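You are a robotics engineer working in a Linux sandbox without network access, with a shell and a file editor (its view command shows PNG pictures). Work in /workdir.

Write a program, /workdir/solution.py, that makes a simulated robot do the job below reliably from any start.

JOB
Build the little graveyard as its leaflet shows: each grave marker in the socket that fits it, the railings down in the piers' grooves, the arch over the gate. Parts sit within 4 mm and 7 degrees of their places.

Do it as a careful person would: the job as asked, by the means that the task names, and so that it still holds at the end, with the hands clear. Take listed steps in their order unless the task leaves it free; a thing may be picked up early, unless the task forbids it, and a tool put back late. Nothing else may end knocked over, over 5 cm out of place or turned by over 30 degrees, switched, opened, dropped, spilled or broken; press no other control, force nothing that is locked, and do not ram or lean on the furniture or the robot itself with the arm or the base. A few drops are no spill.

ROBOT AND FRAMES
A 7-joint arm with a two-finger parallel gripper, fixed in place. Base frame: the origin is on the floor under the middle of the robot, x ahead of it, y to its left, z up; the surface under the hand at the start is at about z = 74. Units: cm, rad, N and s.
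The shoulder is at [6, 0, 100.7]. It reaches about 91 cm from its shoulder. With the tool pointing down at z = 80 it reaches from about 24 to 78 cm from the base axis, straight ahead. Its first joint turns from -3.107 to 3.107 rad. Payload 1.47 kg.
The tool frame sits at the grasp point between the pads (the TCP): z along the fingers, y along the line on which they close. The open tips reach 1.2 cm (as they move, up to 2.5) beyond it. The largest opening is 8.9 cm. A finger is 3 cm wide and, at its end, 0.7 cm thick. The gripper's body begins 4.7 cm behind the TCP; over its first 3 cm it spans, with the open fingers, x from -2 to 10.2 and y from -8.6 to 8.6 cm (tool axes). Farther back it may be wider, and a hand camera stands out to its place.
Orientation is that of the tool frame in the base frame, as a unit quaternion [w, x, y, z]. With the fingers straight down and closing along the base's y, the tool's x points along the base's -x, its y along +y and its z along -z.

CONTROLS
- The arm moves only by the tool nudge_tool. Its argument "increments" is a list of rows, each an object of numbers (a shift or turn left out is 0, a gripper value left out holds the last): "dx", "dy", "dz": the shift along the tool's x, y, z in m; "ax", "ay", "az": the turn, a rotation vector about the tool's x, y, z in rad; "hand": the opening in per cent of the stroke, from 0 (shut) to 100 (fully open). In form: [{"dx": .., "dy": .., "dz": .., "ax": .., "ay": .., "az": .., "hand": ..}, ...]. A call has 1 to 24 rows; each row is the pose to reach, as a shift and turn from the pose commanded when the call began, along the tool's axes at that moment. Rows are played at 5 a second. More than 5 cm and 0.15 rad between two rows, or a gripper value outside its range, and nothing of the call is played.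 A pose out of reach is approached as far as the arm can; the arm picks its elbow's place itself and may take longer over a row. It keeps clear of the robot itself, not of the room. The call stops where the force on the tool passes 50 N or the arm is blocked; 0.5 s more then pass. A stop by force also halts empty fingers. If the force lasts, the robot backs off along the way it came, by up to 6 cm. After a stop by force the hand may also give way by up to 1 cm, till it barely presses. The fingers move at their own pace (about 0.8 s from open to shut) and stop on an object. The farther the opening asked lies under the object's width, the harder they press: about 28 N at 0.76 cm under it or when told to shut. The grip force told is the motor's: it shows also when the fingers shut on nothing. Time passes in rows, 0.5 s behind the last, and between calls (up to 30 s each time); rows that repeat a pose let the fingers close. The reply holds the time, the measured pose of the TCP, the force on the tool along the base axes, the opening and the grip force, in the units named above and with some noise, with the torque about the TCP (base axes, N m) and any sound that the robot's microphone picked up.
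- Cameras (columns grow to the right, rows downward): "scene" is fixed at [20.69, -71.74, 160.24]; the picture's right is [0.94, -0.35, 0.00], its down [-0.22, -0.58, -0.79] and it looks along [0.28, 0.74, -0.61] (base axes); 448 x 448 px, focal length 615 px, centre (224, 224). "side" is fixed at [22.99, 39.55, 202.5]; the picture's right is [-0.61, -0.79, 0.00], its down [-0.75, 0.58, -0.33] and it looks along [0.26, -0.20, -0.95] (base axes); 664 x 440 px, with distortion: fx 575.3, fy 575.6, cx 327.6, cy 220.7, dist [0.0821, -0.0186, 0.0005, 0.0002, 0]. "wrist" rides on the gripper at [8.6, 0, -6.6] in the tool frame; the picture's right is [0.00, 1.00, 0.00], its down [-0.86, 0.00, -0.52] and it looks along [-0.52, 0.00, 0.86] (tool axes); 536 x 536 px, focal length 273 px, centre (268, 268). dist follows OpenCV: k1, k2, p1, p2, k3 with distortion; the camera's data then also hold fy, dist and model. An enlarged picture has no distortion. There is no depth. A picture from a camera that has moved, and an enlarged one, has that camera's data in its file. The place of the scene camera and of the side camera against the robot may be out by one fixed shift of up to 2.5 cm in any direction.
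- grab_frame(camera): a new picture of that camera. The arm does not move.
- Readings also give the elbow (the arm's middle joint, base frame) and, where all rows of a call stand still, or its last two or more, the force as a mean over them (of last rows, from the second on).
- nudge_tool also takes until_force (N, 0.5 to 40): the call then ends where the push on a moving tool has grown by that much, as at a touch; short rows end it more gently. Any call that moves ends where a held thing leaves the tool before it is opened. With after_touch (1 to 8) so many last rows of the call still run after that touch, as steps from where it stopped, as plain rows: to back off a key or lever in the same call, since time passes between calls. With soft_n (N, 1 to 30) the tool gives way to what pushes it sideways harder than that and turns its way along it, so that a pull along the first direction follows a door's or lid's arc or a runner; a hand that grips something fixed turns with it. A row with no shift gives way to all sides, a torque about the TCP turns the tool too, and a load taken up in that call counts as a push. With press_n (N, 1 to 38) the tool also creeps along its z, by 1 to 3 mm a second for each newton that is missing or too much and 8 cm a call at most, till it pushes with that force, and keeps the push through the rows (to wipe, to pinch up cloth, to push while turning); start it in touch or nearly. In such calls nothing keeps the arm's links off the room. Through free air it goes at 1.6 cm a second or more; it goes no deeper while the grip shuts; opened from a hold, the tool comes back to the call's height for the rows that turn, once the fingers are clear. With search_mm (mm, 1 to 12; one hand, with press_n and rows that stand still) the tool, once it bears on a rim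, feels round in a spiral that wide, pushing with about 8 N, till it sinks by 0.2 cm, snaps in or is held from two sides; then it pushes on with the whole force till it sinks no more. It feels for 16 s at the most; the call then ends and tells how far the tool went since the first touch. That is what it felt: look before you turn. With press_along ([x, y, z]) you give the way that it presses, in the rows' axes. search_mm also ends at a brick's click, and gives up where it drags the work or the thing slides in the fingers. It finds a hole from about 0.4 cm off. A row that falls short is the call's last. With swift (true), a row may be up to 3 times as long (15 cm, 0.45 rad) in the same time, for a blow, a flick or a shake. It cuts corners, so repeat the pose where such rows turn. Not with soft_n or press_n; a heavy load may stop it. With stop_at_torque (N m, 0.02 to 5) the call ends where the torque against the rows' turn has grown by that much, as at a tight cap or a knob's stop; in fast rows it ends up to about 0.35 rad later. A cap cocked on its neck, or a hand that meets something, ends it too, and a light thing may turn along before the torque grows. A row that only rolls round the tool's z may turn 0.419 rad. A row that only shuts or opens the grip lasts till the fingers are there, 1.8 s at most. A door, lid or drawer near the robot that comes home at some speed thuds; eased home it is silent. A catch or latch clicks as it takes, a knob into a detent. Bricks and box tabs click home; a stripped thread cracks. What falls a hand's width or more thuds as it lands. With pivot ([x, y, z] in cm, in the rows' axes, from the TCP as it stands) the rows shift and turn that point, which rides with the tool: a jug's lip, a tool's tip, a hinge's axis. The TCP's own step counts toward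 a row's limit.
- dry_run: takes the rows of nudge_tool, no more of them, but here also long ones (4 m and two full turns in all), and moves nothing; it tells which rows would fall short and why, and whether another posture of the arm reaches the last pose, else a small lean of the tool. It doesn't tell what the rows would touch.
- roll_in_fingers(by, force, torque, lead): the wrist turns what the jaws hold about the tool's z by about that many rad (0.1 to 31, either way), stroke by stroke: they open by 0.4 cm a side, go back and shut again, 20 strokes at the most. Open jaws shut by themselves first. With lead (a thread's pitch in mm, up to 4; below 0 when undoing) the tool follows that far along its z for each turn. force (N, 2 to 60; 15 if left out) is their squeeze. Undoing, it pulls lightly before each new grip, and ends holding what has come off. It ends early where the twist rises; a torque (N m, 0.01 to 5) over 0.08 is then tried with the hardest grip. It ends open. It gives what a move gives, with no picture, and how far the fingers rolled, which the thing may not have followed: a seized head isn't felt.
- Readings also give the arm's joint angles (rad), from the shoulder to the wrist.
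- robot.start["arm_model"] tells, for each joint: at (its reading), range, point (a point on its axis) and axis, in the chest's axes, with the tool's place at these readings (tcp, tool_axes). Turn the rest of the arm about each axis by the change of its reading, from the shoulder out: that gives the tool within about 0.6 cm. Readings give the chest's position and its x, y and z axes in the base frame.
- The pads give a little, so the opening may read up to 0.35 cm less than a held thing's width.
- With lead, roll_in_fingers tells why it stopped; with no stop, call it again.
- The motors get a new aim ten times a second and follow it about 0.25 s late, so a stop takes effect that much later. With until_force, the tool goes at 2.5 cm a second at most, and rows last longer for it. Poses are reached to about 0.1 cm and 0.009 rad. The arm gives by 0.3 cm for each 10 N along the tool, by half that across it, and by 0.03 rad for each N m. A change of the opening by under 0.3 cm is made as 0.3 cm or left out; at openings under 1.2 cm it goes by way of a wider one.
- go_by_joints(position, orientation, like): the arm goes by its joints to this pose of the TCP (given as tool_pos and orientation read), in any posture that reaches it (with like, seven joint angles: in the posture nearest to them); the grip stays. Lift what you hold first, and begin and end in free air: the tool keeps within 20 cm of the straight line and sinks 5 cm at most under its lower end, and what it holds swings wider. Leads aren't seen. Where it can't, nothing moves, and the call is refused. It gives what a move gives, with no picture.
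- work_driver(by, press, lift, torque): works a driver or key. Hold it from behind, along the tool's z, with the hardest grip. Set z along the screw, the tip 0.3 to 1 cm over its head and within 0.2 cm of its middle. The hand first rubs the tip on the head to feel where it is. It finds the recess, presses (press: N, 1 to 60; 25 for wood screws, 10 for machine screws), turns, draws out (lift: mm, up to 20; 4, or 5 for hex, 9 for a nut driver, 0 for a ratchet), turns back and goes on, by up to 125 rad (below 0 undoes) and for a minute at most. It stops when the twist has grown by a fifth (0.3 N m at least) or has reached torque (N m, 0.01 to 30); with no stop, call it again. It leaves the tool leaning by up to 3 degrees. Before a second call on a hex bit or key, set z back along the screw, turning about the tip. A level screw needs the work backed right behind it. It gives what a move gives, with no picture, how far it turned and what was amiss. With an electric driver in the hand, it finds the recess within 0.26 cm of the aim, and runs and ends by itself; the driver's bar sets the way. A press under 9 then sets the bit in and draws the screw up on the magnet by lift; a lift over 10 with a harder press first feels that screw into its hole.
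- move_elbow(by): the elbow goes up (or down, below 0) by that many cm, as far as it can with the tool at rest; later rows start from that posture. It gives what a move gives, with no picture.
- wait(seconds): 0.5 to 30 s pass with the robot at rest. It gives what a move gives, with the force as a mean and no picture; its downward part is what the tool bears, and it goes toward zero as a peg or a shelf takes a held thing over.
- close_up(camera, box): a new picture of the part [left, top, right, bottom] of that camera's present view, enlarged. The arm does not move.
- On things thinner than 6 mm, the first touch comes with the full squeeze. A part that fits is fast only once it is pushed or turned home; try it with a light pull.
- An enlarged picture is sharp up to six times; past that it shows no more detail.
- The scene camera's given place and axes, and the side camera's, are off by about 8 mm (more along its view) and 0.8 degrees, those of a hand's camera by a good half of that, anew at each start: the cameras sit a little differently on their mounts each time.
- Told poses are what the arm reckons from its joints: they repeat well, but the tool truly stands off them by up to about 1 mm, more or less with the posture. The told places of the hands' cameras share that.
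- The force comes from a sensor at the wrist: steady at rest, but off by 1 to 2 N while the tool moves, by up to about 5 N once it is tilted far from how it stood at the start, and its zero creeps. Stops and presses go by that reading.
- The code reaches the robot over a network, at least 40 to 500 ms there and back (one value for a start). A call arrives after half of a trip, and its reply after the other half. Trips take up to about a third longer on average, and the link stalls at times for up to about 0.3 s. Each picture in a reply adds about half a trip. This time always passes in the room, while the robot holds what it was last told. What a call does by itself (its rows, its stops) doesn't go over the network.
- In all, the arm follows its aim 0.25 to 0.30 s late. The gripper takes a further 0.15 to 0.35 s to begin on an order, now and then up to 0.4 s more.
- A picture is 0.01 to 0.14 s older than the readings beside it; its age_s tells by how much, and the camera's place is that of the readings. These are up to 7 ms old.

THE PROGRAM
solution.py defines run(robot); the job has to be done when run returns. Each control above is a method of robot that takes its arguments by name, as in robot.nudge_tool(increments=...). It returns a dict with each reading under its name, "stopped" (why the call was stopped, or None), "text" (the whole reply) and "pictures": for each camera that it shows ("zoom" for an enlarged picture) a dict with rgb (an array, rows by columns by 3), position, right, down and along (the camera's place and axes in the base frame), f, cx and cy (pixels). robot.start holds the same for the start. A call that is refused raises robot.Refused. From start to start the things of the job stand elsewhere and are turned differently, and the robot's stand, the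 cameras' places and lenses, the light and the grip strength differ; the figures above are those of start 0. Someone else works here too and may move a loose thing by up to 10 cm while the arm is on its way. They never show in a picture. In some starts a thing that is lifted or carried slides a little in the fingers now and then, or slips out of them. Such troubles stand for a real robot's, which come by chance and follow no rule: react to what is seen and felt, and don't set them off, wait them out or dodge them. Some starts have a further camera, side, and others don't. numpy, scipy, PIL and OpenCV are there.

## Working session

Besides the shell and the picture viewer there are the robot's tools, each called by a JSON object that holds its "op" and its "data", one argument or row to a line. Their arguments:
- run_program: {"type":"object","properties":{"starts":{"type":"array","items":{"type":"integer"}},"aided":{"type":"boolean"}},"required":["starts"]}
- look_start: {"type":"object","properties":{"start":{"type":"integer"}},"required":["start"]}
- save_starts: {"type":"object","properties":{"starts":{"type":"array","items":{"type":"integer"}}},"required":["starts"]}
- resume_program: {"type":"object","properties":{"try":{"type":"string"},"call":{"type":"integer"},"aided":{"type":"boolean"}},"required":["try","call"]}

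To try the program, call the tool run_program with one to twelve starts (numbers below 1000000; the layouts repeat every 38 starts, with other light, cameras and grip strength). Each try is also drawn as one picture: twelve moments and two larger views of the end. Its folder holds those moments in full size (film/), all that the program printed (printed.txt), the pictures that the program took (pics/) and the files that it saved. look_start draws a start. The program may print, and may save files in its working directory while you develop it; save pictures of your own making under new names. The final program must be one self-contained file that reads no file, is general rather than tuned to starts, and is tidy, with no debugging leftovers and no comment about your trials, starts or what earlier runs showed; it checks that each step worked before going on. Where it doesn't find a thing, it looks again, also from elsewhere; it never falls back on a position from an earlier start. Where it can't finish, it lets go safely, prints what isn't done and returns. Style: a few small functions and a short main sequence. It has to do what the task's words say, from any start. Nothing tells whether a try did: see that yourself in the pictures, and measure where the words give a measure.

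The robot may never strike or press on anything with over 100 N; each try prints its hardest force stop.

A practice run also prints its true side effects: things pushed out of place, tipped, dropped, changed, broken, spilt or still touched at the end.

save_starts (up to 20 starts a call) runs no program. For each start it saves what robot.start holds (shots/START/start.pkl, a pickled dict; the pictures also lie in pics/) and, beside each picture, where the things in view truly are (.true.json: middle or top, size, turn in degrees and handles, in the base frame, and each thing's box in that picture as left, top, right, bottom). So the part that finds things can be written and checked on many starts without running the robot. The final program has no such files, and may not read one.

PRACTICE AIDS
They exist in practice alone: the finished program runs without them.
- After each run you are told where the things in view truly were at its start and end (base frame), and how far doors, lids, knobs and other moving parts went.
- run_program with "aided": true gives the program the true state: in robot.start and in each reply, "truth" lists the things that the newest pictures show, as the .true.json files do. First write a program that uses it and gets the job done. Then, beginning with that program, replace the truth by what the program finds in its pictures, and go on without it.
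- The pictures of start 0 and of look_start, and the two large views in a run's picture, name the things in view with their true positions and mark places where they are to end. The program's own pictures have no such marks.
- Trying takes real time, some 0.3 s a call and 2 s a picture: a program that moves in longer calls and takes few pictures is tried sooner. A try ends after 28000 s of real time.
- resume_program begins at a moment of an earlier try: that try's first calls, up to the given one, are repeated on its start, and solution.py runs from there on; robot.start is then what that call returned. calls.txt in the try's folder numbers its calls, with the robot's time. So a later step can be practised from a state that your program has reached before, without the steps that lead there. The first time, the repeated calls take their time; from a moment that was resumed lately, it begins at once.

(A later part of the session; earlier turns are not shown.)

{"op": "run_program", "data": {
  "starts": [52,53,54,55,56,57],
  "aided": true
}}

```text
start 52: the program ran to its end; ended at 1606 s after 670 calls; force stops 0; side effects: none; picture: runs/018_start52/film.png
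truly, at the start (base frame, cm): short corner pier middle [51.3, 17.5, 79.0], turned -90.0 degrees; tall gate pier middle [60.8, 25.5, 80.3], turned 0.0 degrees; tall gate pier middle [60.3, -21.5, 80.3], turned -90.0 degrees; short corner pier middle [51.8, 25.0, 79.0], turned 0.0 degrees; fence railing middle [69.3, 18.5, 77.4], turned -90.0 degrees; fence railing middle [69.3, 6.5, 77.4], turned -90.0 degrees; graveyard gate middle [69.3, -4.5, 78.6], turned -90.0 degrees; gate arch middle [76.1, -22.8, 78.0], turned -84.0 degrees; round headstone middle [70.7, -32.3, 78.3], turned -6.0 degrees; pointed obelisk middle [73.7, 4.8, 79.8], turned 64.0 degrees; grave cross middle [46.9, -33.4, 79.0], turned -16.0 degrees; graveyard ground middle [55.8, -3.0, 76.2], turned -90.0 degrees; little graveyard board middle [61.8, -3.0, 75.0], turned -90.0 degrees
truly, at the end (base frame, cm): short corner pier middle [50.6, -14.2, 79.6], turned -90.0 degrees; tall gate pier middle [50.7, 0.6, 81.0], turned -90.0 degrees; tall gate pier middle [50.6, -6.6, 81.0], turned -90.0 degrees; short corner pier middle [50.6, 8.2, 79.6], turned -90.0 degrees; fence railing middle [50.6, -10.3, 79.6], turned -90.0 degrees; fence railing middle [50.7, 4.4, 79.6], turned -90.0 degrees; graveyard gate middle [50.7, -3.0, 79.6], turned 90.0 degrees; gate arch middle [50.7, -3.0, 88.7], turned -90.0 degrees; round headstone middle [60.1, 4.8, 78.9], turned -90.0 degrees; pointed obelisk middle [60.0, -3.0, 80.4], turned 30.0 degrees; grave cross middle [60.1, -10.8, 79.6], turned -90.0 degrees; tea towel middle [54.8, -50.3, 76.0], its own corners [[54.1, -63.6, 74.1], [60.7, -52.1, 74.2], [49.1, -39.8, 74.1], [52.0, -58.8, 75.9]], 23% lying open; graveyard ground middle [55.8, -3.0,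 76.2], turned -90.0 degrees; little graveyard board middle [61.8, -3.0, 75.0], turned -90.0 degrees
S11/0; CRO; OBE; HEA; a move was stopped: stopped in row 12: the held thing left the tool; the commanded pose is now the measured on; S11/2; HEA; TAL; TAL; SHO; SHO; rim1.5; RAI; DROP; S11/7; RAI(D t90 w5.05 d0.17); RAI; RAI(B t89 w6.5 d0.17); RAI; GAT; a move was stopped: stopped in row 6: the held thing left the tool; the commanded pose is now the measured one; S11/9; GAT; DROP; S11/9; GAT(B t21 w4.7 d1.0); rim1.0; rim0.9; rim1.0; GAT; ARC; S11/11 [864s]

start 53: the program ran to its end; ended at 2239 s after 881 calls; force stops 0; side effects: none; picture: runs/018_start53/film.png
truly, at the start (base frame, cm): short corner pier middle [51.3, 37.5, 79.0], turned -90.0 degrees; tall gate pier middle [60.8, 45.5, 80.3], turned 0.0 degrees; tall gate pier middle [60.3, -1.5, 80.3], turned -90.0 degrees; short corner pier middle [51.8, 45.0, 79.0], turned 0.0 degrees; fence railing middle [69.3, 38.5, 77.4], turned -90.0 degrees; fence railing middle [69.3, 26.5, 77.4], turned -90.0 degrees; graveyard gate middle [69.3, 15.5, 78.6], turned -90.0 degrees; gate arch middle [73.8, 0.8, 78.0], turned 123.0 degrees; round headstone middle [72.7, -9.8, 78.3], turned -105.0 degrees; pointed obelisk middle [62.7, 38.3, 79.8], turned -42.0 degrees; grave cross middle [40.7, 10.0, 78.1], turned -180.0 degrees; graveyard ground middle [55.8, 17.0, 76.2], turned -90.0 degrees; little graveyard board middle [61.8, 17.0, 75.0], turned -90.0 degrees
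truly, at the end (base frame, cm): short corner pier middle [50.6, 5.8, 79.6], turned -90.0 degrees; tall gate pier middle [50.6, 20.6, 81.0], turned 90.0 degrees; tall gate pier middle [50.6, 13.4, 81.0], turned -90.0 degrees; short corner pier middle [50.6, 28.2, 79.6], turned 90.0 degrees; fence railing middle [50.6, 9.6, 79.6], turned 90.0 degrees; fence railing middle [50.6, 24.4, 79.6], turned -90.0 degrees; graveyard gate middle [50.6, 17.0, 79.6], turned -90.0 degrees; gate arch middle [37.9, 14.0, 74.8], turned 0.0 degrees; round headstone middle [60.0, 24.8, 78.9], turned 90.0 degrees; pointed obelisk middle [60.0, 17.1, 80.4], turned 30.0 degrees; grave cross middle [60.0, 9.3, 79.6], turned -90.0 degrees; graveyard ground middle [55.8, 17.0, 76.2], turned -90.0 degrees; little graveyard board middle [61.8, 17.0, 75.0], turned -90.0 degrees
S11/0; CRO; OBE; HEA; TAL; TAL; SHO; rim1.5; SHO; RAI; DROP; S11/7; RAI; RAI(A t90 w0.5 d1.0); GAT; ARC; DROP; S11/10; ARC(D t16 w2.0 d0.17); ARC(B t94 w1.9 d0.35); a move fell short; S11/10; ARC(B t94 w1.9 d0.35); a move fell short; S11/10; ARC(B t95 w1.9 d0.35); a move fell short; S11/10; ARC(B t94 w1.9 d0.35); a move fell short; S11/10; ARC(B t94 w1.9 d0.35); a move fell short; S11/10; ARC(B t94 w1.9 d0.35); a move fell short; S11/10; ARC(B t95 w1.9 d0.35); a move fell short; S11/10; ARC(B t95 w1.9 d0.35); a move fell short; S11/10; ARC(B t95 w1.9 d0.35); a move fell short; S11/10; ARC(B t95 w1.9 d0.35); a move fell short; S11/10; ARC(B t95 w1.9 d0.35); a move fell short; S11/10; ARC(B t95 w1.9 d0.35); a move fell short; Not done: arch [1100s]

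start 54: the program ran to its end; ended at 2069 s after 735 calls; force stops 0; side effects: none; picture: runs/018_start54/film.png
truly, at the start (base frame, cm): short corner pier middle [51.3, 17.5, 79.0], turned -90.0 degrees; tall gate pier middle [60.8, 25.5, 80.3], turned 0.0 degrees; tall gate pier middle [60.3, -21.5, 80.3], turned -90.0 degrees; short corner pier middle [51.8, 25.0, 79.0], turned 0.0 degrees; fence railing middle [69.3, 18.5, 77.4], turned -90.0 degrees; fence railing middle [69.3, 6.5, 77.4], turned -90.0 degrees; graveyard gate middle [69.3, -4.5, 78.6], turned -90.0 degrees; gate arch middle [71.9, -12.7, 78.0], turned 143.0 degrees; round headstone middle [61.5, -26.3, 78.3], turned -34.0 degrees; pointed obelisk middle [74.1, 6.8, 79.8], turned 70.0 degrees; grave cross middle [49.0, -29.3, 79.0], turned -159.0 degrees; graveyard ground middle [55.8, -3.0, 76.2], turned -90.0 degrees; little graveyard board middle [61.8, -3.0, 75.0], turned -90.0 degrees; little graveyard leaflet middle [89.2, -1.8, 87.3], turned -92.0 degrees
truly, at the end (base frame, cm): short corner pier middle [50.7, -14.2, 79.6], turned -90.0 degrees; tall gate pier middle [50.6, 0.6, 81.0], turned -91.0 degrees; tall gate pier middle [50.7, -6.6, 81.0], turned -90.0 degrees; short corner pier middle [50.6, 8.2, 79.6], turned -90.0 degrees; fence railing middle [50.7, -10.4, 79.6], turned -90.0 degrees; fence railing middle [50.6, 4.4, 79.6], turned -90.0 degrees; graveyard gate middle [50.7, -3.0, 79.6], turned -90.0 degrees; gate arch middle [50.6, -3.0, 88.7], turned 90.0 degrees; round headstone middle [60.0, 4.8, 78.9], turned -90.0 degrees; pointed obelisk middle [60.1, -3.0, 80.4], turned 150.0 degrees; grave cross middle [60.0, -10.8, 79.6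], turned 90.0 degrees; tea towel middle [54.8, -50.3, 76.0], its own corners [[54.2, -63.5, 74.1], [60.8, -52.1, 74.2], [49.1, -39.8, 74.1], [52.1, -58.7, 75.9]], 23% lying open; graveyard ground middle [55.8, -3.0, 76.2], turned -90.0 degrees; little graveyard board middle [61.8, -3.0, 75.0], turned -90.0 degrees
S11/0; CRO; a move was stopped: stopped in row 11: the held thing left the tool; the commanded pose is now the measured on; S11/0; CRO; OBE; HEA; TAL; TAL; SHO; slide short pier [-0.  -0.   0.2] [-0.  0. -0.]; SHO; RAI; DROP; S11/7; RAI(D t90 w6.5 d0.35); the railing was not gripped; S11/7; RAI(D t90 w6.5 d0.2); RAI; RAI(B t90 w6.5 d0.17); rim0.8; rim0.9; RAI; slide railing [-0.  -0.   0.6] [-0.  0.  0.]; GAT; rim1.1; ARC; DROP; S11/10; ARC(B t42 w1.9 d0.35); the fingers met something at the arch; S11/10; ARC(B t42 w1.9 d0.35); ARC; S11/11 [975s]

start 55: the program ran to its end; ended at 1173 s after 489 calls; force stops 0; side effects: none; picture: runs/018_start55/film.png
truly, at the start (base frame, cm): short corner pier middle [51.3, 27.5, 79.0], turned -90.0 degrees; tall gate pier middle [60.8, 35.5, 80.3], turned 0.0 degrees; tall gate pier middle [60.3, -11.5, 80.3], turned -90.0 degrees; short corner pier middle [51.8, 35.0, 79.0], turned 0.0 degrees; fence railing middle [69.3, 28.5, 77.4], turned -90.0 degrees; fence railing middle [69.3, 16.5, 77.4], turned -90.0 degrees; graveyard gate middle [69.3, 5.5, 78.6], turned -90.0 degrees; gate arch middle [70.2, -0.9, 78.0], turned -173.0 degrees; round headstone middle [65.7, -20.5, 78.3], turned 20.0 degrees; pointed obelisk middle [72.9, 9.2, 79.8], turned -32.0 degrees; grave cross middle [37.5, 11.4, 78.1], turned 66.0 degrees; graveyard ground middle [55.8, 7.0, 76.2], turned -90.0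 degrees
truly, at the end (base frame, cm): short corner pier middle [50.7, -4.2, 79.6], turned -90.0 degrees; tall gate pier middle [50.6, 10.6, 81.0], turned -90.0 degrees; tall gate pier middle [50.6, 3.4, 81.0], turned -90.0 degrees; short corner pier middle [50.7, 18.2, 79.6], turned -90.0 degrees; fence railing middle [50.6, 14.5, 79.6], turned -90.0 degrees; fence railing middle [50.6, -0.4, 79.6], turned -90.0 degrees; graveyard gate middle [50.7, 7.0, 79.6], turned -90.0 degrees; gate arch middle [50.6, 7.0, 88.7], turned 90.0 degrees; round headstone middle [60.1, 14.8, 78.9], turned 90.0 degrees; pointed obelisk middle [60.1, 7.1, 80.4], turned -90.0 degrees; grave cross middle [60.1, -0.8, 79.6], turned -90.0 degrees; tea towel middle [54.8, -40.3, 76.0], its own corners [[54.1, -53.5, 74.1], [60.7, -42.1, 74.2], [49.1, -29.8, 74.1], [52.1, -48.7, 75.9]], 23% lying open; graveyard ground middle [55.8, 7.0, 76.2], turned -90.0 degrees; little graveyard board middle [61.8, 7.0, 75.0], turned -90.0 degrees
S11/0; CRO; slide cross [-0.   0.   0.4] [ 0. -0.  0.]; OBE; HEA; TAL; TAL; SHO; DROP; S11/5; SHO; rim1.4; SHO; RAI; RAI; slide railing [0.  0.  0.3] [ 0. -1.  0.]; GAT; DROP; S11/9; GAT(B t27 w4.7 d1.0); rim1.0; GAT(A t8 w0.5 d1.0); slide gate [-0.  -0.   0.3] [-0. -0.  0.]; ARC; S11/11 [662s]

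start 56: the program ran to its end; ended at 1449 s after 624 calls; force stops 0; side effects: none; picture: runs/018_start56/film.png
truly, at the start (base frame, cm): short corner pier middle [51.3, 17.5, 79.0], turned -90.0 degrees; tall gate pier middle [60.8, 25.5, 80.3], turned 0.0 degrees; tall gate pier middle [60.3, -21.5, 80.3], turned -90.0 degrees; short corner pier middle [51.8, 25.0, 79.0], turned 0.0 degrees; fence railing middle [69.3, 18.5, 77.4], turned -90.0 degrees; fence railing middle [69.3, 6.5, 77.4], turned -90.0 degrees; graveyard gate middle [69.3, -4.5, 78.6], turned -90.0 degrees; gate arch middle [71.3, -21.9, 78.0], turned 157.0 degrees; round headstone middle [61.8, -26.1, 78.3], turned 107.0 degrees; pointed obelisk middle [74.9, -2.5, 79.8], turned -154.0 degrees; grave cross middle [39.2, -17.7, 78.1], turned 44.0 degrees; graveyard ground middle [55.8, -3.0, 76.2], turned -90.0 degrees; little graveyard board middle [61.8, -3.0, 75.0], turned -90.0 degrees
truly, at the end (base frame, cm): short corner pier middle [50.7, 8.2, 79.6], turned -90.0 degrees; tall gate pier middle [50.7, 0.6, 81.0], turned -90.0 degrees; tall gate pier middle [50.6, -6.5, 81.0], turned -91.0 degrees; short corner pier middle [50.6, -14.2, 79.6], turned 91.0 degrees; fence railing middle [50.7, 4.5, 79.6], turned -90.0 degrees; fence railing middle [50.6, -10.4, 79.6], turned -90.0 degrees; graveyard gate middle [50.7, -3.0, 79.6], turned -90.0 degrees; gate arch middle [50.6, -3.0, 88.7], turned -90.0 degrees; round headstone middle [60.1, 4.9, 78.9], turned -90.0 degrees; pointed obelisk middle [60.1, -2.9, 80.4], turned -150.0 degrees; grave cross middle [60.1, -10.7, 79.6], turned -90.0 degrees; tea towel middle [54.8, -50.3, 76.0], its own corners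 [[54.2, -63.5, 74.1], [60.8, -52.1, 74.2], [49.1, -39.8, 74.1], [52.1, -58.7, 75.9]], 23% lying open; graveyard ground middle [55.8, -3.0, 76.2], turned -90.0 degrees; little graveyard board middle [61.8, -3.0, 75.0], turned -90.0 degrees
S11/0; CRO; OBE; rim1.5; HEA; TAL; TAL; rim1.4; SHO; DROP; S11/5; SHO(D t94 w2.0 d0.55); SHO; SHO(A t90 w2.0 d0.55); RAI; RAI; GAT; DROP; S11/9; GAT(B t89 w4.7 d0.17); rim0.7; rim0.9; rim1.0; rim1.0; rim0.9; GAT(D t106 w4.7 d0.17); slide gate [0.  0.  0.2] [-0. -0.  1.]; GAT(B t90 w4.7 d0.17); slide gate [-0.1  0.   0.1] [-0.  3.  0.]; GAT; ARC; S11/11 [758s]

start 57: the program ran to its end; ended at 1620 s after 622 calls; force stops 0; side effects: none; picture: runs/018_start57/film.png
truly, at the start (base frame, cm): short corner pier middle [56.3, 12.5, 79.0], turned -90.0 degrees; tall gate pier middle [65.8, 20.5, 80.3], turned 0.0 degrees; tall gate pier middle [65.3, -26.5, 80.3], turned -90.0 degrees; short corner pier middle [56.8, 20.0, 79.0], turned 0.0 degrees; fence railing middle [74.3, 13.5, 77.4], turned -90.0 degrees; fence railing middle [74.3, 1.5, 77.4], turned -90.0 degrees; graveyard gate middle [74.3, -9.5, 78.6], turned -90.0 degrees; gate arch middle [77.7, -1.9, 78.0], turned 96.0 degrees; round headstone middle [72.2, -31.4, 78.3], turned 103.0 degrees; pointed obelisk middle [65.3, 11.5, 79.8], turned -60.0 degrees; grave cross middle [43.2, -34.7, 75.6], turned 140.0 degrees; graveyard ground middle [60.8, -8.0, 76.2], turned -90.0 degrees; little graveyard board middle [66.8, -8.0, 75.0], turned -90.0 degrees
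truly, at the end (base frame, cm): short corner pier middle [55.7, -19.2, 79.6], turned -90.0 degrees; tall gate pier middle [55.7, -4.4, 81.0], turned -90.0 degrees; tall gate pier middle [55.7, -11.6, 81.0], turned -90.0 degrees; short corner pier middle [55.7, 3.2, 79.6], turned 90.0 degrees; fence railing middle [55.7, -0.6, 79.6], turned -90.0 degrees; fence railing middle [55.7, -15.4, 79.6], turned -90.0 degrees; graveyard gate middle [55.6, -8.0, 79.6], turned 90.0 degrees; gate arch middle [55.7, -8.0, 88.7], turned 90.0 degrees; round headstone middle [65.1, -0.2, 78.9], turned -89.0 degrees; pointed obelisk middle [65.1, -8.0, 80.4], turned 30.0 degrees; grave cross middle [65.0, -15.8, 79.6], turned 90.0 degrees; tea towel middle [59.8, -55.3, 76.0], its own corners [[59.1, -68.6, 74.1], [65.7, -57.1, 74.2], [54.1, -44.8, 74.1], [57.0, -63.8, 75.9]], 23% lying open; graveyard ground middle [60.8, -8.0, 76.2], turned -90.0 degrees; little graveyard board middle [66.8, -8.0, 75.0], turned -90.0 degrees
S11/0; OBE; CRO(A t78 w1.0 d1.0); HEA; TAL; TAL; rim1.4; SHO; DROP; S11/5; SHO; SHO; RAI; RAI; GAT; DROP; S11/9; HEA(B t0 w1.2 d1.0); OBE(B t0 w1.7 d1.0); GAT(D t85 w6.25 d0.2); HEA; OBE; GAT(B t90 w4.7 d0.17); rim0.9; GAT; ARC; S11/11 [799s]
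```

```bash
cd /workdir; grep -A5 "== arch B" runs/018_start53/log.txt | cut -c1-220 | head -40; grep "== arch" runs/018_start53/log.txt | cut -c1-170
```

```text
== arch B [37.8 13.9 75. ] tilt 94 w 1.9 d 0.35 tip 0.0 pick lean 58 roll -0.2 cam 0.8 put lean 61 roll -0.7 cam -0.3 goal [37.7 17.  74.2] call 450 [610s]
  t1118 c452 travel op 3.3 uf None -> [34.88  8.4  91.87] err [ 0.98 -0.53  0.88] rot 32.6 F [ 0.9 -0.7 -0.9] w 3.33 q3567 [-1.5 -1.5  1.2  0.7]  
  t1119 c453 travel op 3.3 uf None -> [34.97  8.47 91.87] err [ 1.07 -0.46  0.88] rot 31.0 F [ 0.8 -0.7 -1.1] w 3.33 q3567 [-1.5 -1.6  1.2  0.7]  
PRINT a move fell short
  t1121 c454 let_go op 4.33 uf None -> [34.97  8.46 91.87] err [ 0.   -0.01  0.  ] rot 0.2 F [ 0.7 -0.6 -1.4] w 4.35 q3567 [-1.5 -1.6  1.2  0.7]  
  t1122 c455 run op None uf None -> [34.34  7.83 93.01] err [ 1.77  1.21 -1.86] rot 0.2 F [ 0.8 -0.7 -1.1] w 4.35 q3567 [-1.4 -1.4  1.2  0.7]  
--
== arch B [37.8 13.9 75. ] tilt 94 w 1.9 d 0.35 tip 0.0 pick lean 57 roll -0.2 cam 0.8 put lean 62 roll -0.7 cam -0.3 goal [37.7 17.  74.2] call 488 [662s]
  t1218 c490 travel op 3.3 uf None -> [34.26 11.13 92.06] err [0.08 1.97 1.04] rot 26.8 F [ 0.8 -0.5 -1.3] w 3.26 q3567 [-1.4 -1.6  1.2 -0.1]  
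  t1219 c491 travel op 3.3 uf None -> [34.39 11.09 92.06] err [0.21 1.93 1.04] rot 25.8 F [ 0.8 -0.5 -1.4] w 3.26 q3567 [-1.4 -1.6  1.2 -0.1]  
PRINT a move fell short
  t1221 c492 let_go op 4.26 uf None -> [34.39 11.1  92.06] err [0.   0.01 0.  ] rot 0.2 F [ 0.8 -0.5 -1.4] w 4.29 q3567 [-1.4 -1.6  1.2 -0.1]  
  t1222 c493 run op None uf None -> [33.49 10.17 93.7 ] err [ 1.37  0.96 -1.36] rot 0.2 F [ 0.9 -0.6 -1.2] w 4.29 q3567 [-1.3 -1.4  1.2 -0.1]  
--
== arch B [37.8 13.9 75. ] tilt 95 w 1.9 d 0.35 tip 0.0 pick lean 57 roll -0.2 cam 0.8 put lean 62 roll -0.7 cam -0.3 goal [37.7 17.  74.2] call 525 [705s]
  t1317 c527 travel op 3.3 uf None -> [34.25 11.15 92.09] err [0.09 2.02 1.06] rot 27.7 F [ 0.9 -0.3 -0.7] w 3.26 q3567 [-1.4 -1.6  1.2 -0.1]  
  t1318 c528 travel op 3.3 uf None -> [34.32 11.1  92.06] err [0.16 1.97 1.03] rot 26.5 F [ 0.9 -0.5 -0.9] w 3.26 q3567 [-1.4 -1.6  1.2 -0.1]  
PRINT a move fell short
  t1320 c529 let_go op 4.26 uf None -> [34.32 11.09 92.05] err [ 0.   -0.01 -0.01] rot 0.2 F [ 0.9 -0.5 -0.7] w 4.29 q3567 [-1.4 -1.6  1.2 -0.1]  
  t1322 c530 run op None uf None -> [33.75 10.39 93.2 ] err [ 1.73  1.19 -1.85] rot 0.1 F [ 1.1 -0.4 -1.1] w 4.29 q3567 [-1.3 -1.5  1.3 -0.1]  
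--
== arch B [37.8 13.9 75. ] tilt 94 w 1.9 d 0.35 tip 0.0 pick lean 57 roll -0.2 cam 0.8 put lean 62 roll -0.7 cam -0.3 goal [37.7 17.  74.2] call 565 [754s]
  t1422 c567 travel op 3.3 uf None -> [34.07 11.28 92.21] err [-0.1   2.14  1.18] rot 28.4 F [ 1.2 -0.5 -0.7] w 3.26 q3567 [-1.4 -1.6  1.3 -0.1]  
  t1423 c568 travel op 3.3 uf None -> [34.07 11.28 92.21] err [-0.1   2.14  1.18] rot 28.4 F [ 1.1 -0.5 -0.8] w 3.26 q3567 [-1.4 -1.6  1.3 -0.1]  
PRINT a move fell short
  t1426 c569 let_go op 4.26 uf None -> [34.07 11.28 92.21] err [0. 0. 0.] rot 0.0 F [ 1.1 -0.5 -0.8] w 4.29 q3567 [-1.4 -1.6  1.3 -0.1]  
  t1427 c570 run op None uf None -> [32.79 10.02 94.27] err [ 0.94  0.58 -0.94] rot 0.8 F [ 1.1 -0.5 -0.7] w 4.29 q3567 [-1.2 -1.3  1.3 -0.1]  
--
== arch B [37.8 13.9 75. ] tilt 94 w 1.9 d 0.35 tip 0.0 pick lean 57 roll -0.2 cam 0.8 put lean 62 roll -0.7 cam -0.3 goal [37.7 17.  74.2] call 603 [795s]
  t1521 c605 travel op 3.3 uf None -> [34.22 11.09 92.06] err [0.02 1.92 1.04] rot 26.8 F [ 1.2 -0.5 -0.8] w 3.33 q3567 [-1.4 -1.6  1.2 -0.1]  
  t1522 c606 travel op 3.3 uf None -> [34.37 11.03 92.07] err [0.17 1.86 1.05] rot 26.1 F [ 1.1 -0.3 -0.9] w 3.33 q3567 [-1.4 -1.6  1.2 -0.1]  
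PRINT a move fell short
  t1525 c607 let_go op 4.33 uf None -> [34.36 11.04 92.07] err [-0.01  0.01  0.  ] rot 0.0 F [ 1.1 -0.4 -0.9] w 4.32 q3567 [-1.4 -1.6  1.2 -0.1]  
  t1526 c608 run op None uf None -> [33.74 10.49 93.08] err [ 1.65  1.31 -1.99] rot 0.0 F [ 1.3 -0.4 -1.2] w 4.32 q3567 [-1.3 -1.5  1.3 -0.1]  
--
== arch B [37.8 13.9 75. ] tilt 94 w 1.9 d 0.35 tip 0.0 pick lean 58 roll -0.2 cam 0.8 put lean 61 roll -0.7 cam -0.3 goal [37.7 17.  74.2] call 642 [839s]
  t1623 c644 travel op 3.3 uf None -> [33.93 11.26 92.12] err [-0.    2.25  1.11] rot 31.3 F [ 1.1 -0.5 -1. ] w 3.26 q3567 [-1.4 -1.6  1.3 -0.1]  
  t1624 c645 travel op 3.3 uf None -> [34.04 11.25 92.12] err [0.11 2.24 1.11] rot 30.5 F [ 1.2 -0.6 -1.3] w 3.26 q3567 [-1.4 -1.6  1.3 -0.1]  
PRINT a move fell short
  t1626 c646 let_go op 4.26 uf None -> [34.04 11.26 92.12] err [0.   0.01 0.  ] rot 0.0 F [ 1.1 -0.5 -1.1] w 4.29 q3567 [-1.4 -1.6  1.3 -0.1]  
== arch A [73.7  0.8 78.2] tilt 0 w 1.4 d 1.0 tip 0.0 pick lean 0 roll 1.0 cam 0.0 put lean 0 roll -1.2 cam 0.0 goal [50.5 17.  85.8] call 366 [484s]
== arch D [53.  19.6 80.6] tilt 16 w 2.0 d 0.17 tip 0.0 pick lean 14 roll 0.4 cam -0.2 put lean 60 roll -1.1 cam 0.9 goal [37.7 17.  75.2] call 414 [573s]
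== arch B [37.8 13.9 75. ] tilt 94 w 1.9 d 0.35 tip 0.0 pick lean 58 roll -0.2 cam 0.8 put lean 61 roll -0.7 cam -0.3 goal [37.7 17.  74.2] call 450 [610s]
== arch B [37.8 13.9 75. ] tilt 94 w 1.9 d 0.35 tip 0.0 pick lean 57 roll -0.2 cam 0.8 put lean 62 roll -0.7 cam -0.3 goal [37.7 17.  74.2] call 488 [662s]
== arch B [37.8 13.9 75. ] tilt 95 w 1.9 d 0.35 tip 0.0 pick lean 57 roll -0.2 cam 0.8 put lean 62 roll -0.7 cam -0.3 goal [37.7 17.  74.2] call 525 [705s]
== arch B [37.8 13.9 75. ] tilt 94 w 1.9 d 0.35 tip 0.0 pick lean 57 roll -0.2 cam 0.8 put lean 62 roll -0.7 cam -0.3 goal [37.7 17.  74.2] call 565 [754s]
== arch B [37.8 13.9 75. ] tilt 94 w 1.9 d 0.35 tip 0.0 pick lean 57 roll -0.2 cam 0.8 put lean 62 roll -0.7 cam -0.3 goal [37.7 17.  74.2] call 603 [795s]
== arch B [37.8 13.9 75. ] tilt 94 w 1.9 d 0.35 tip 0.0 pick lean 58 roll -0.2 cam 0.8 put lean 61 roll -0.7 cam -0.3 goal [37.7 17.  74.2] call 642 [839s]
== arch B [37.8 13.9 75. ] tilt 95 w 1.9 d 0.35 tip 0.0 pick lean 58 roll -0.2 cam 0.8 put lean 61 roll -0.7 cam -0.3 goal [37.7 17.  74.2] call 680 [880s]
== arch B [37.8 13.9 75. ] tilt 95 w 1.9 d 0.35 tip 0.0 pick lean 58 roll -0.2 cam 0.8 put lean 61 roll -0.7 cam -0.3 goal [37.7 17.  74.2] call 720 [921s]
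== arch B [37.8 13.9 74.9] tilt 95 w 1.9 d 0.35 tip 0.0 pick lean 58 roll -0.2 cam 0.9 put lean 61 roll -0.7 cam -0.3 goal [37.7 17.  74.2] call 760 [964s]
== arch B [37.8 13.9 74.9] tilt 95 w 1.9 d 0.35 tip 0.0 pick lean 59 roll -0.2 cam 0.9 put lean 61 roll -0.7 cam -0.3 goal [37.7 17.  74.2] call 798 [1006s]
== arch B [37.8 13.9 75. ] tilt 95 w 1.9 d 0.35 tip 0.0 pick lean 57 roll -0.2 cam 0.8 put lean 62 roll -0.7 cam -0.3 goal [37.7 17.  74.2] call 837 [1049s]
== arch B [37.8 13.9 75. ] tilt 95 w 1.9 d 0.35 tip 0.0 pick lean 57 roll -0.2 cam 0.8 put lean 62 roll -0.7 cam -0.3 goal [37.7 17.  74.2] call 876 [1095s]
```

```bash
cd /workdir && sed -n '/== gate B/,/== survey/p' runs/018_start56/log.txt | grep -v "travel op\|sift" | cut -c1-200 | head -90
```

```text
== gate B [57.6  0.9 77.6] tilt 89 w 4.7 d 0.17 tip 0.0 pick lean 49 roll -1.0 cam -0.8 put lean 40 roll 0.3 cam 0.6 goal [69.2 18.6 76.1] call 437 [581s]
   fit p129 confirm gate share 0.97 d [ 0.03 -0.02  0.  ] [ 0.1 -0.1 -0.1] at [56.15 -1.36 77.53] | true-est [-0.08 -0.17  0.03] tilt 89 est 89.1 yaw -0
   fit p129 confirm gate share 0.97 d [-0.02 -0.02  0.  ] [ 0.1 -0.1 -0.1] at [56.15 -1.36 77.53] | true-est [-0.08 -0.17  0.02] tilt 89 est 89.1 yaw -0
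  t1041 c441 pick op None uf None -> [60.36  6.74 92.31] err [0.11 0.01 0.  ] rot 0.3 F [0.3 0.  1.1] w 6.08 q3567 [-0.  -0.5  2.1 -0.8]  
  t1049 c443 pick op None uf 6.0 -> [59.36  3.2  80.01] err [ 0.06 -0.01  0.01] rot 0.4 F [0.6 0.3 1.3] w 6.08 q3567 [-0.  -0.5  1.8 -0.7]  
   fit p130 confirm gate share 0.90 d [ 0.02 -0.01  0.  ] [-0.  -0.  -0.3] at [56.16 -1.36 77.53] | true-est [-0.11 -0.16  0.02] tilt 89 est 89.0 yaw -0
   fit p130 confirm gate share 0.89 d [-0.1   0.03  0.  ] [ 0.  -0.  -1.8] at [56.22 -1.39 77.53] | true-est [-0.14 -0.15  0.02] tilt 89 est 89.0 yaw -1
  t1051 c445 pick op None uf None -> [59.35  3.21 80.01] err [0.02 0.01 0.01] rot 0.3 F [0.7 0.3 1.4] w 6.08 q3567 [-0.  -0.5  1.8 -0.7]  
  t1054 c446 deepen op None uf 3 -> [59.38  3.29 79.82] err [0.05 0.09 0.23] rot 0.3 F [0.4 0.3 2.2] w 6.08 q3567 [-0.  -0.5  1.8 -0.7] TOUCH 
  t1055 c447 deepen op None uf None -> [59.38  3.28 80.05] err [ 0.   -0.01  0.03] rot 0.1 F [0.6 0.  1. ] w 6.08 q3567 [-0.  -0.5  1.8 -0.7]  
  t1057 c448 pick op 0 uf None -> [59.39  3.28 80.05] err [ 0.01 -0.01  0.02] rot 0.1 F [0.6 0.  1.1] w 4.68 q3567 [-0.  -0.5  1.8 -0.7]  
  t1060 c449 pick op None uf None -> [59.36  3.22 92.23] err [-0.02 -0.07 -0.01] rot 0.0 F [0.6 0.3 0.9] w 4.68 q3567 [-0.  -0.5  2.  -0.8]  
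   fit p131 sight gate share 0.95 d [ 0.01 -0.02  0.01] [-0.1  0.3  0.9] at [69.21 18.53 89.24] | true-est [-0.   -0.04 -0.1 ] tilt 0 est 0.2 yaw -0
   fit p131 sight gate share 0.95 d [ 0.01 -0.02  0.01] [-0.1  0.3  0.9] at [69.21 18.53 89.24] | true-est [-0.   -0.04 -0.1 ] tilt 0 est 0.2 yaw -0
   fit p131 sight gate share 0.95 d [ 0.01 -0.02  0.01] [-0.1  0.3  0.9] at [69.21 18.53 89.24] | true-est [-0.   -0.04 -0.1 ] tilt 0 est 0.2 yaw -0
   slide [-0.01 -0.04  0.01] [-0.7  0.3  0.7] | true-est [-0.   -0.04 -0.1 ] tilt 0 est 0.2 yaw -0
  t1073 c453 lower op None uf 5 -> [66.85 18.39 83.38] err [ 0.05 -0.14 -0.02] rot 0.2 F [-0.1  0.9 -1.1] w 4.68 q3567 [-0.5 -0.9 -0.1  1.3]  
   lower to 1.60 got 1.58
   fit p132 sight gate share 0.96 d [0. 0. 0.] [-0.   0.1  0. ] at [69.29 18.4  77.7 ] | true-est [ 0.02  0.1  -0.15] tilt 0 est 0.3 yaw 0
   fit p132 sight gate share 0.96 d [0. 0. 0.] [-0.   0.1  0. ] at [69.29 18.4  77.7 ] | true-est [ 0.02  0.1  -0.15] tilt 0 est 0.3 yaw 0
   fit p132 sight gate share 0.96 d [0. 0. 0.] [-0.   0.1  0. ] at [69.29 18.4  77.7 ] | true-est [ 0.02  0.1  -0.15] tilt 0 est 0.3 yaw 0
   slide [-0.   -0.    0.01] [-0.   0.1  0. ] | true-est [ 0.02  0.1  -0.15] tilt 0 est 0.3 yaw 0
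   fit p132 aim site share 0.93 d [ 0.05  0.05 -0.  ] [ 0. -0.  0.] at [55.79 -3.   77.12] 
  t1075 c455 lower op None uf 5 -> [66.91 18.46 83.27] err [ 0.06 -0.03 -0.04] rot 0.3 F [ 0.3  0.7 -0.5] w 4.68 q3567 [-0.5 -0.9 -0.1  1.3]  
   lower to 1.50 got 1.47
  t1078 c456 lower op None uf 6 -> [66.89 18.45 82.54] err [ 0.04 -0.04  0.43] rot 0.3 F [-0.1  0.9 -0.9] w 4.68 q3567 [-0.5 -0.9 -0.1  1.3] TOUCH 
   lower to 0.30 got 0.74
  t1080 c457 lower op None uf 5 -> [66.73 18.53 83.44] err [-0.12  0.04  0.03] rot 0.3 F [ 0.1  1.  -0.5] w 4.68 q3567 [-0.5 -0.9 -0.1  1.3]  
   lower to 1.60 got 1.62
   fit p133 sight gate share 0.96 d [0.03 0.   0.01] [-0.   0.4 -0. ] at [69.18 18.54 77.74] | true-est [ 0.02 -0.05 -0.09] tilt 1 est 0.1 yaw -0
   fit p133 sight gate share 0.96 d [ 0.03  0.   -0.04] [-0.   0.4 -0. ] at [69.18 18.54 77.74] | true-est [ 0.02 -0.05 -0.09] tilt 1 est 0.1 yaw -0
   fit p133 sight gate share 0.96 d [0.03 0.   0.01] [-0.   0.4 -0. ] at [69.18 18.54 77.74] | true-est [ 0.02 -0.05 -0.09] tilt 1 est 0.1 yaw -0
   slide [0.01 0.   0.03] [ 0.   0.4 -0.1] | true-est [ 0.02 -0.05 -0.09] tilt 1 est 0.1 yaw -0
   fit p133 aim site share 0.88 d [ 0.05 -0.02 -0.  ] [ 0. -0.  0.] at [55.73 -3.   77.12] 
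  t1081 c459 lower op None uf 5 -> [66.66 18.5  83.43] err [-0.1   0.02  0.11] rot 0.1 F [-0.2  1.  -0.5] w 4.68 q3567 [-0.5 -0.9 -0.1  1.3]  
   lower to 1.50 got 1.61
  t1085 c460 lower op None uf 6 -> [66.77 18.5  82.76] err [0.01 0.02 0.64] rot 0.2 F [-0.1  1.1  0.2] w 4.68 q3567 [-0.5 -0.9 -0.1  1.3] TOUCH 
   lower to 0.30 got 0.94
  t1086 c461 lower op None uf 5 -> [66.73 18.52 83.37] err [-0.03  0.04 -0.05] rot 0.2 F [-0.3  1.  -0.6] w 4.68 q3567 [-0.5 -0.9 -0.1  1.3]  
   lower to 1.60 got 1.55
   fit p134 sight gate share 0.94 d [0.03 0.   0.01] [-0.   0.3 -0.1] at [69.22 18.52 77.66] | true-est [-0.11 -0.03 -0.12] tilt 3 est 0.3 yaw -0
   fit p134 sight gate share 0.96 d [-0.01  0.    0.03] [-0.   0.  -0.1] at [69.1  18.52 77.66] | true-est [-0.05 -0.03 -0.12] tilt 3 est 0.9 yaw -0
   fit p134 sight gate share 0.94 d [0.03 0.   0.01] [-0.   0.3 -0.1] at [69.22 18.52 77.66] | true-est [-0.11 -0.03 -0.12] tilt 3 est 0.3 yaw -0
   slide [0.01 0.   0.03] [ 0.   0.3 -0.1] | true-est [-0.11 -0.03 -0.12] tilt 3 est 0.3 yaw -0
   fit p134 aim site share 0.94 d [-0.04  0.05 -0.  ] [-0.  0.  0.] at [55.79 -2.91 77.12] 
  t1088 c463 lower op None uf 5 -> [66.87 18.53 83.34] err [-0.01 -0.05  0.  ] rot 0.3 F [-0.2  0.6 -1. ] w 4.68 q3567 [-0.4 -0.9 -0.   1.2]  
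   lower to 1.50 got 1.49
  t1091 c464 lower op None uf 6 -> [66.91 18.5  82.78] err [ 0.03 -0.08  0.64] rot 0.3 F [0.8 1.2 0.4] w 4.68 q3567 [-0.5 -0.9 -0.1  1.3] TOUCH 
   lower to 0.30 got 0.95
  t1092 c465 lower op None uf 5 -> [66.73 18.64 83.43] err [-0.07  0.06 -0.01] rot 0.6 F [ 0.   1.2 -0.5] w 4.68 q3567 [-0.4 -0.9 -0.   1.2]  
   lower to 1.60 got 1.58
   fit p135 sight gate share 0.91 d [0.04 0.   0.  ] [-0.   0.2 -0. ] at [69.23 18.64 77.7 ] | true-est [-0.23  0.04 -0.16] tilt 5 est 0.4 yaw -0
   fit p135 sight gate share 0.96 d [-0.02  0.    0.02] [-0.  -0.5 -0. ] at [69.06 18.64 77.71] | true-est [-0.14  0.04 -0.16] tilt 5 est 1.6 yaw -0
   fit p135 sight gate share 0.80 d [-0.03 -0.02  0.12] [ 0.5 -0.   0.1] at [69.32 18.7  77.71] | true-est [-0.29  0.01 -0.16] tilt 5 est 0.8 yaw -0
   slide [0.02 0.   0.03] [-0.   0.2 -0.1] | true-est [-0.23  0.04 -0.16] tilt 5 est 0.4 yaw -0
   fit p135 aim site share 0.84 d [0.   0.04 0.  ] [-0.  0. -0.] at [55.79 -2.96 77.12] 
  t1094 c467 lower op None uf 5 -> [66.6  18.6  83.31] err [-0.08  0.07 -0.03] rot 0.6 F [ 0.1  1.1 -0.5] w 4.68 q3567 [-0.4 -0.9 -0.   1.2]  
   lower to 1.50 got 1.46
  t1097 c468 lower op None uf 6 -> [66.68 18.63 82.79] err [0.   0.1  0.65] rot 0.6 F [0.5 1.1 0.3] w 4.68 q3567 [-0.5 -0.9 -0.1  1.3] TOUCH 
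   lower to 0.30 got 0.96
  t1098 c469 lower op None uf 5 -> [66.61 18.53 83.4 ] err [-0.15 -0.01 -0.04] rot 0.8 F [ 0.   1.3 -0.6] w 4.68 q3567 [-0.4 -0.9 -0.   1.2]  
   lower to 1.60 got 1.53
   fit p136 sight gate share 0.87 d [0.05 0.   0.01] [-0.   0.2 -0. ] at [69.11 18.52 77.64] | true-est [-0.34 -0.04 -0.1 ] tilt 7 est 0.6 yaw -0
   fit p136 sight gate share 0.86 d [-0.01  0.    0.02] [-0.  -0.5  0. ] at [68.94 18.52 77.65] | true-est [-0.23 -0.03 -0.1 ] tilt 7 est 2.1 yaw 0
   fit p136 sight gate share 0.69 d [0.02 0.   0.14] [-0.   0.9 -0. ] at [69.31 18.53 77.65] | true-est [-0.45 -0.04 -0.11] tilt 7 est 1.4 yaw -0
   slide [0.03 0.   0.04] [ 0.   0.2 -0. ] | true-est [-0.34 -0.04 -0.1 ] tilt 7 est 0.6 yaw -0
   fit p136 aim site share 0.90 d [-0.04  0.03 -0.  ] [-0.  0.  0.] at [55.77 -2.91 77.12] 
  t1100 c471 lower op None uf 5 -> [66.75 18.57 83.28] err [-0.11 -0.01 -0.07] rot 0.6 F [-0.4  1.1 -0.4] w 4.68 q3567 [-0.4 -0.9 -0.   1.2]  
   lower to 1.50 got 1.40
  t1103 c472 lower op None uf 6 -> [66.86 18.57 82.8 ] err [ 0.   -0.01  0.65] rot 0.6 F [ 0.1  0.9 -0.1] w 4.68 q3567 [-0.4 -0.9 -0.   1.2] TOUCH 
   lower to 0.30 got 0.92
  t1104 c473 lower op None uf 5 -> [66.6  18.53 83.39] err [-0.1  -0.05 -0.06] rot 0.6 F [-0.3  0.9 -0.8] w 4.68 q3567 [-0.4 -0.9 -0.   1.2]  
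   lower to 1.60 got 1.51
   fit p137 sight gate share 0.86 d [0.04 0.   0.01] [ 0.   0.1 -0.1] at [69.15 18.53 77.63] | true-est [-0.47 -0.04 -0.08] tilt 8 est 0.5 yaw -0
   fit p137 sight gate share 0.86 d [0.04 0.   0.05] [ 0.   0.1 -0.1] at [69.15 18.52 77.63] | true-est [-0.47 -0.04 -0.09] tilt 8 est 0.5 yaw -0
   fit p137 sight gate share 0.76 d [0.04 0.02 0.11] [-0.4  0.   0. ] at [69.33 18.48 77.65] | true-est [-0.6  -0.01 -0.1 ] tilt 8 est 0.9 yaw -0
   slide [0.02 0.01 0.03] [ 0.1  0.1 -0.1] | true-est [-0.47 -0.04 -0.08] tilt 8 est 0.5 yaw -0
   fit p137 aim site share 0.88 d [-0.04  0.03 -0.  ] [-0.  0.  0.] at [55.77 -2.91 77.12] 
  t1106 c475 lower op None uf 5 -> [66.39 18.56 83.38] err [-0.11 -0.03  0.02] rot 0.5 F [-0.2  1.1 -0.7] w 4.68 q3567 [-0.4 -0.9 -0.   1.2]  
   lower to 1.50 got 1.50
  t1109 c476 lower op None uf 6 -> [66.43 18.52 82.11] err [-0.07 -0.07 -0.05] rot 0.5 F [-0.1  1.4 -0.4] w 4.68 q3567 [-0.5 -0.9 -0.1  1.2]  
   lower to 0.30 got 0.23
  t1112 c477 lower op None uf 4 -> [66.48 18.56 81.77] err [-0.02 -0.03  0.61] rot 0.4 F [-0.4  0.8 -0.3] w 4.68 q3567 [-0.5 -0.9 -0.1  1.3] TOUCH 
   lower to -0.70 got -0.11
  t1114 c478 put op 5.7 uf None -> [66.48 18.57 81.77] err [0.   0.01 0.  ] rot 0.0 F [-0.4  1.  -1.1] w 5.68 q3567 [-0.5 -0.9 -0.1  1.3]  
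  t1117 c479 put op None uf None -> [63.27 18.54 90.94] err [-0.07  0.02 -0.08] rot 0.2 F [-0.4  0.7 -0.6] w 5.68 q3567 [-0.3 -0.8  0.1  1. ]  
== gate D [70.3 18.6 76.1] tilt 106 w 4.7 d 0.17 tip 0.0 pick lean 4 roll 0.3 cam 0.1 put lean 20 roll -1.5 cam 0.3 goal [37.7 -3.  74.3] call 490 [631s]
   fit p142 confirm gate share 0.95 d [ 0.02 -0.01 -0.01] [-0.  -0.2  0.1] at [67.75 18.61 76.85] | true-est [-0.11 -0.02 -0.03] tilt 106 est 105.8 yaw -0
   fit p142 confirm gate share 0.95 d [ 0.02 -0.01 -0.01] [-0.  -0.2  0.1] at [67.75 18.61 76.85] | true-est [-0.11 -0.02 -0.03] tilt 106 est 105.8 yaw -0
  t1154 c494 pick op None uf None -> [73.19 18.58 90.69] err [-0.05 -0.04 -0.03] rot 0.2 F [-0.4 -0.2 -0.2] w 6.08 q3567 [-0.   0.   1.2  0.3]  
```

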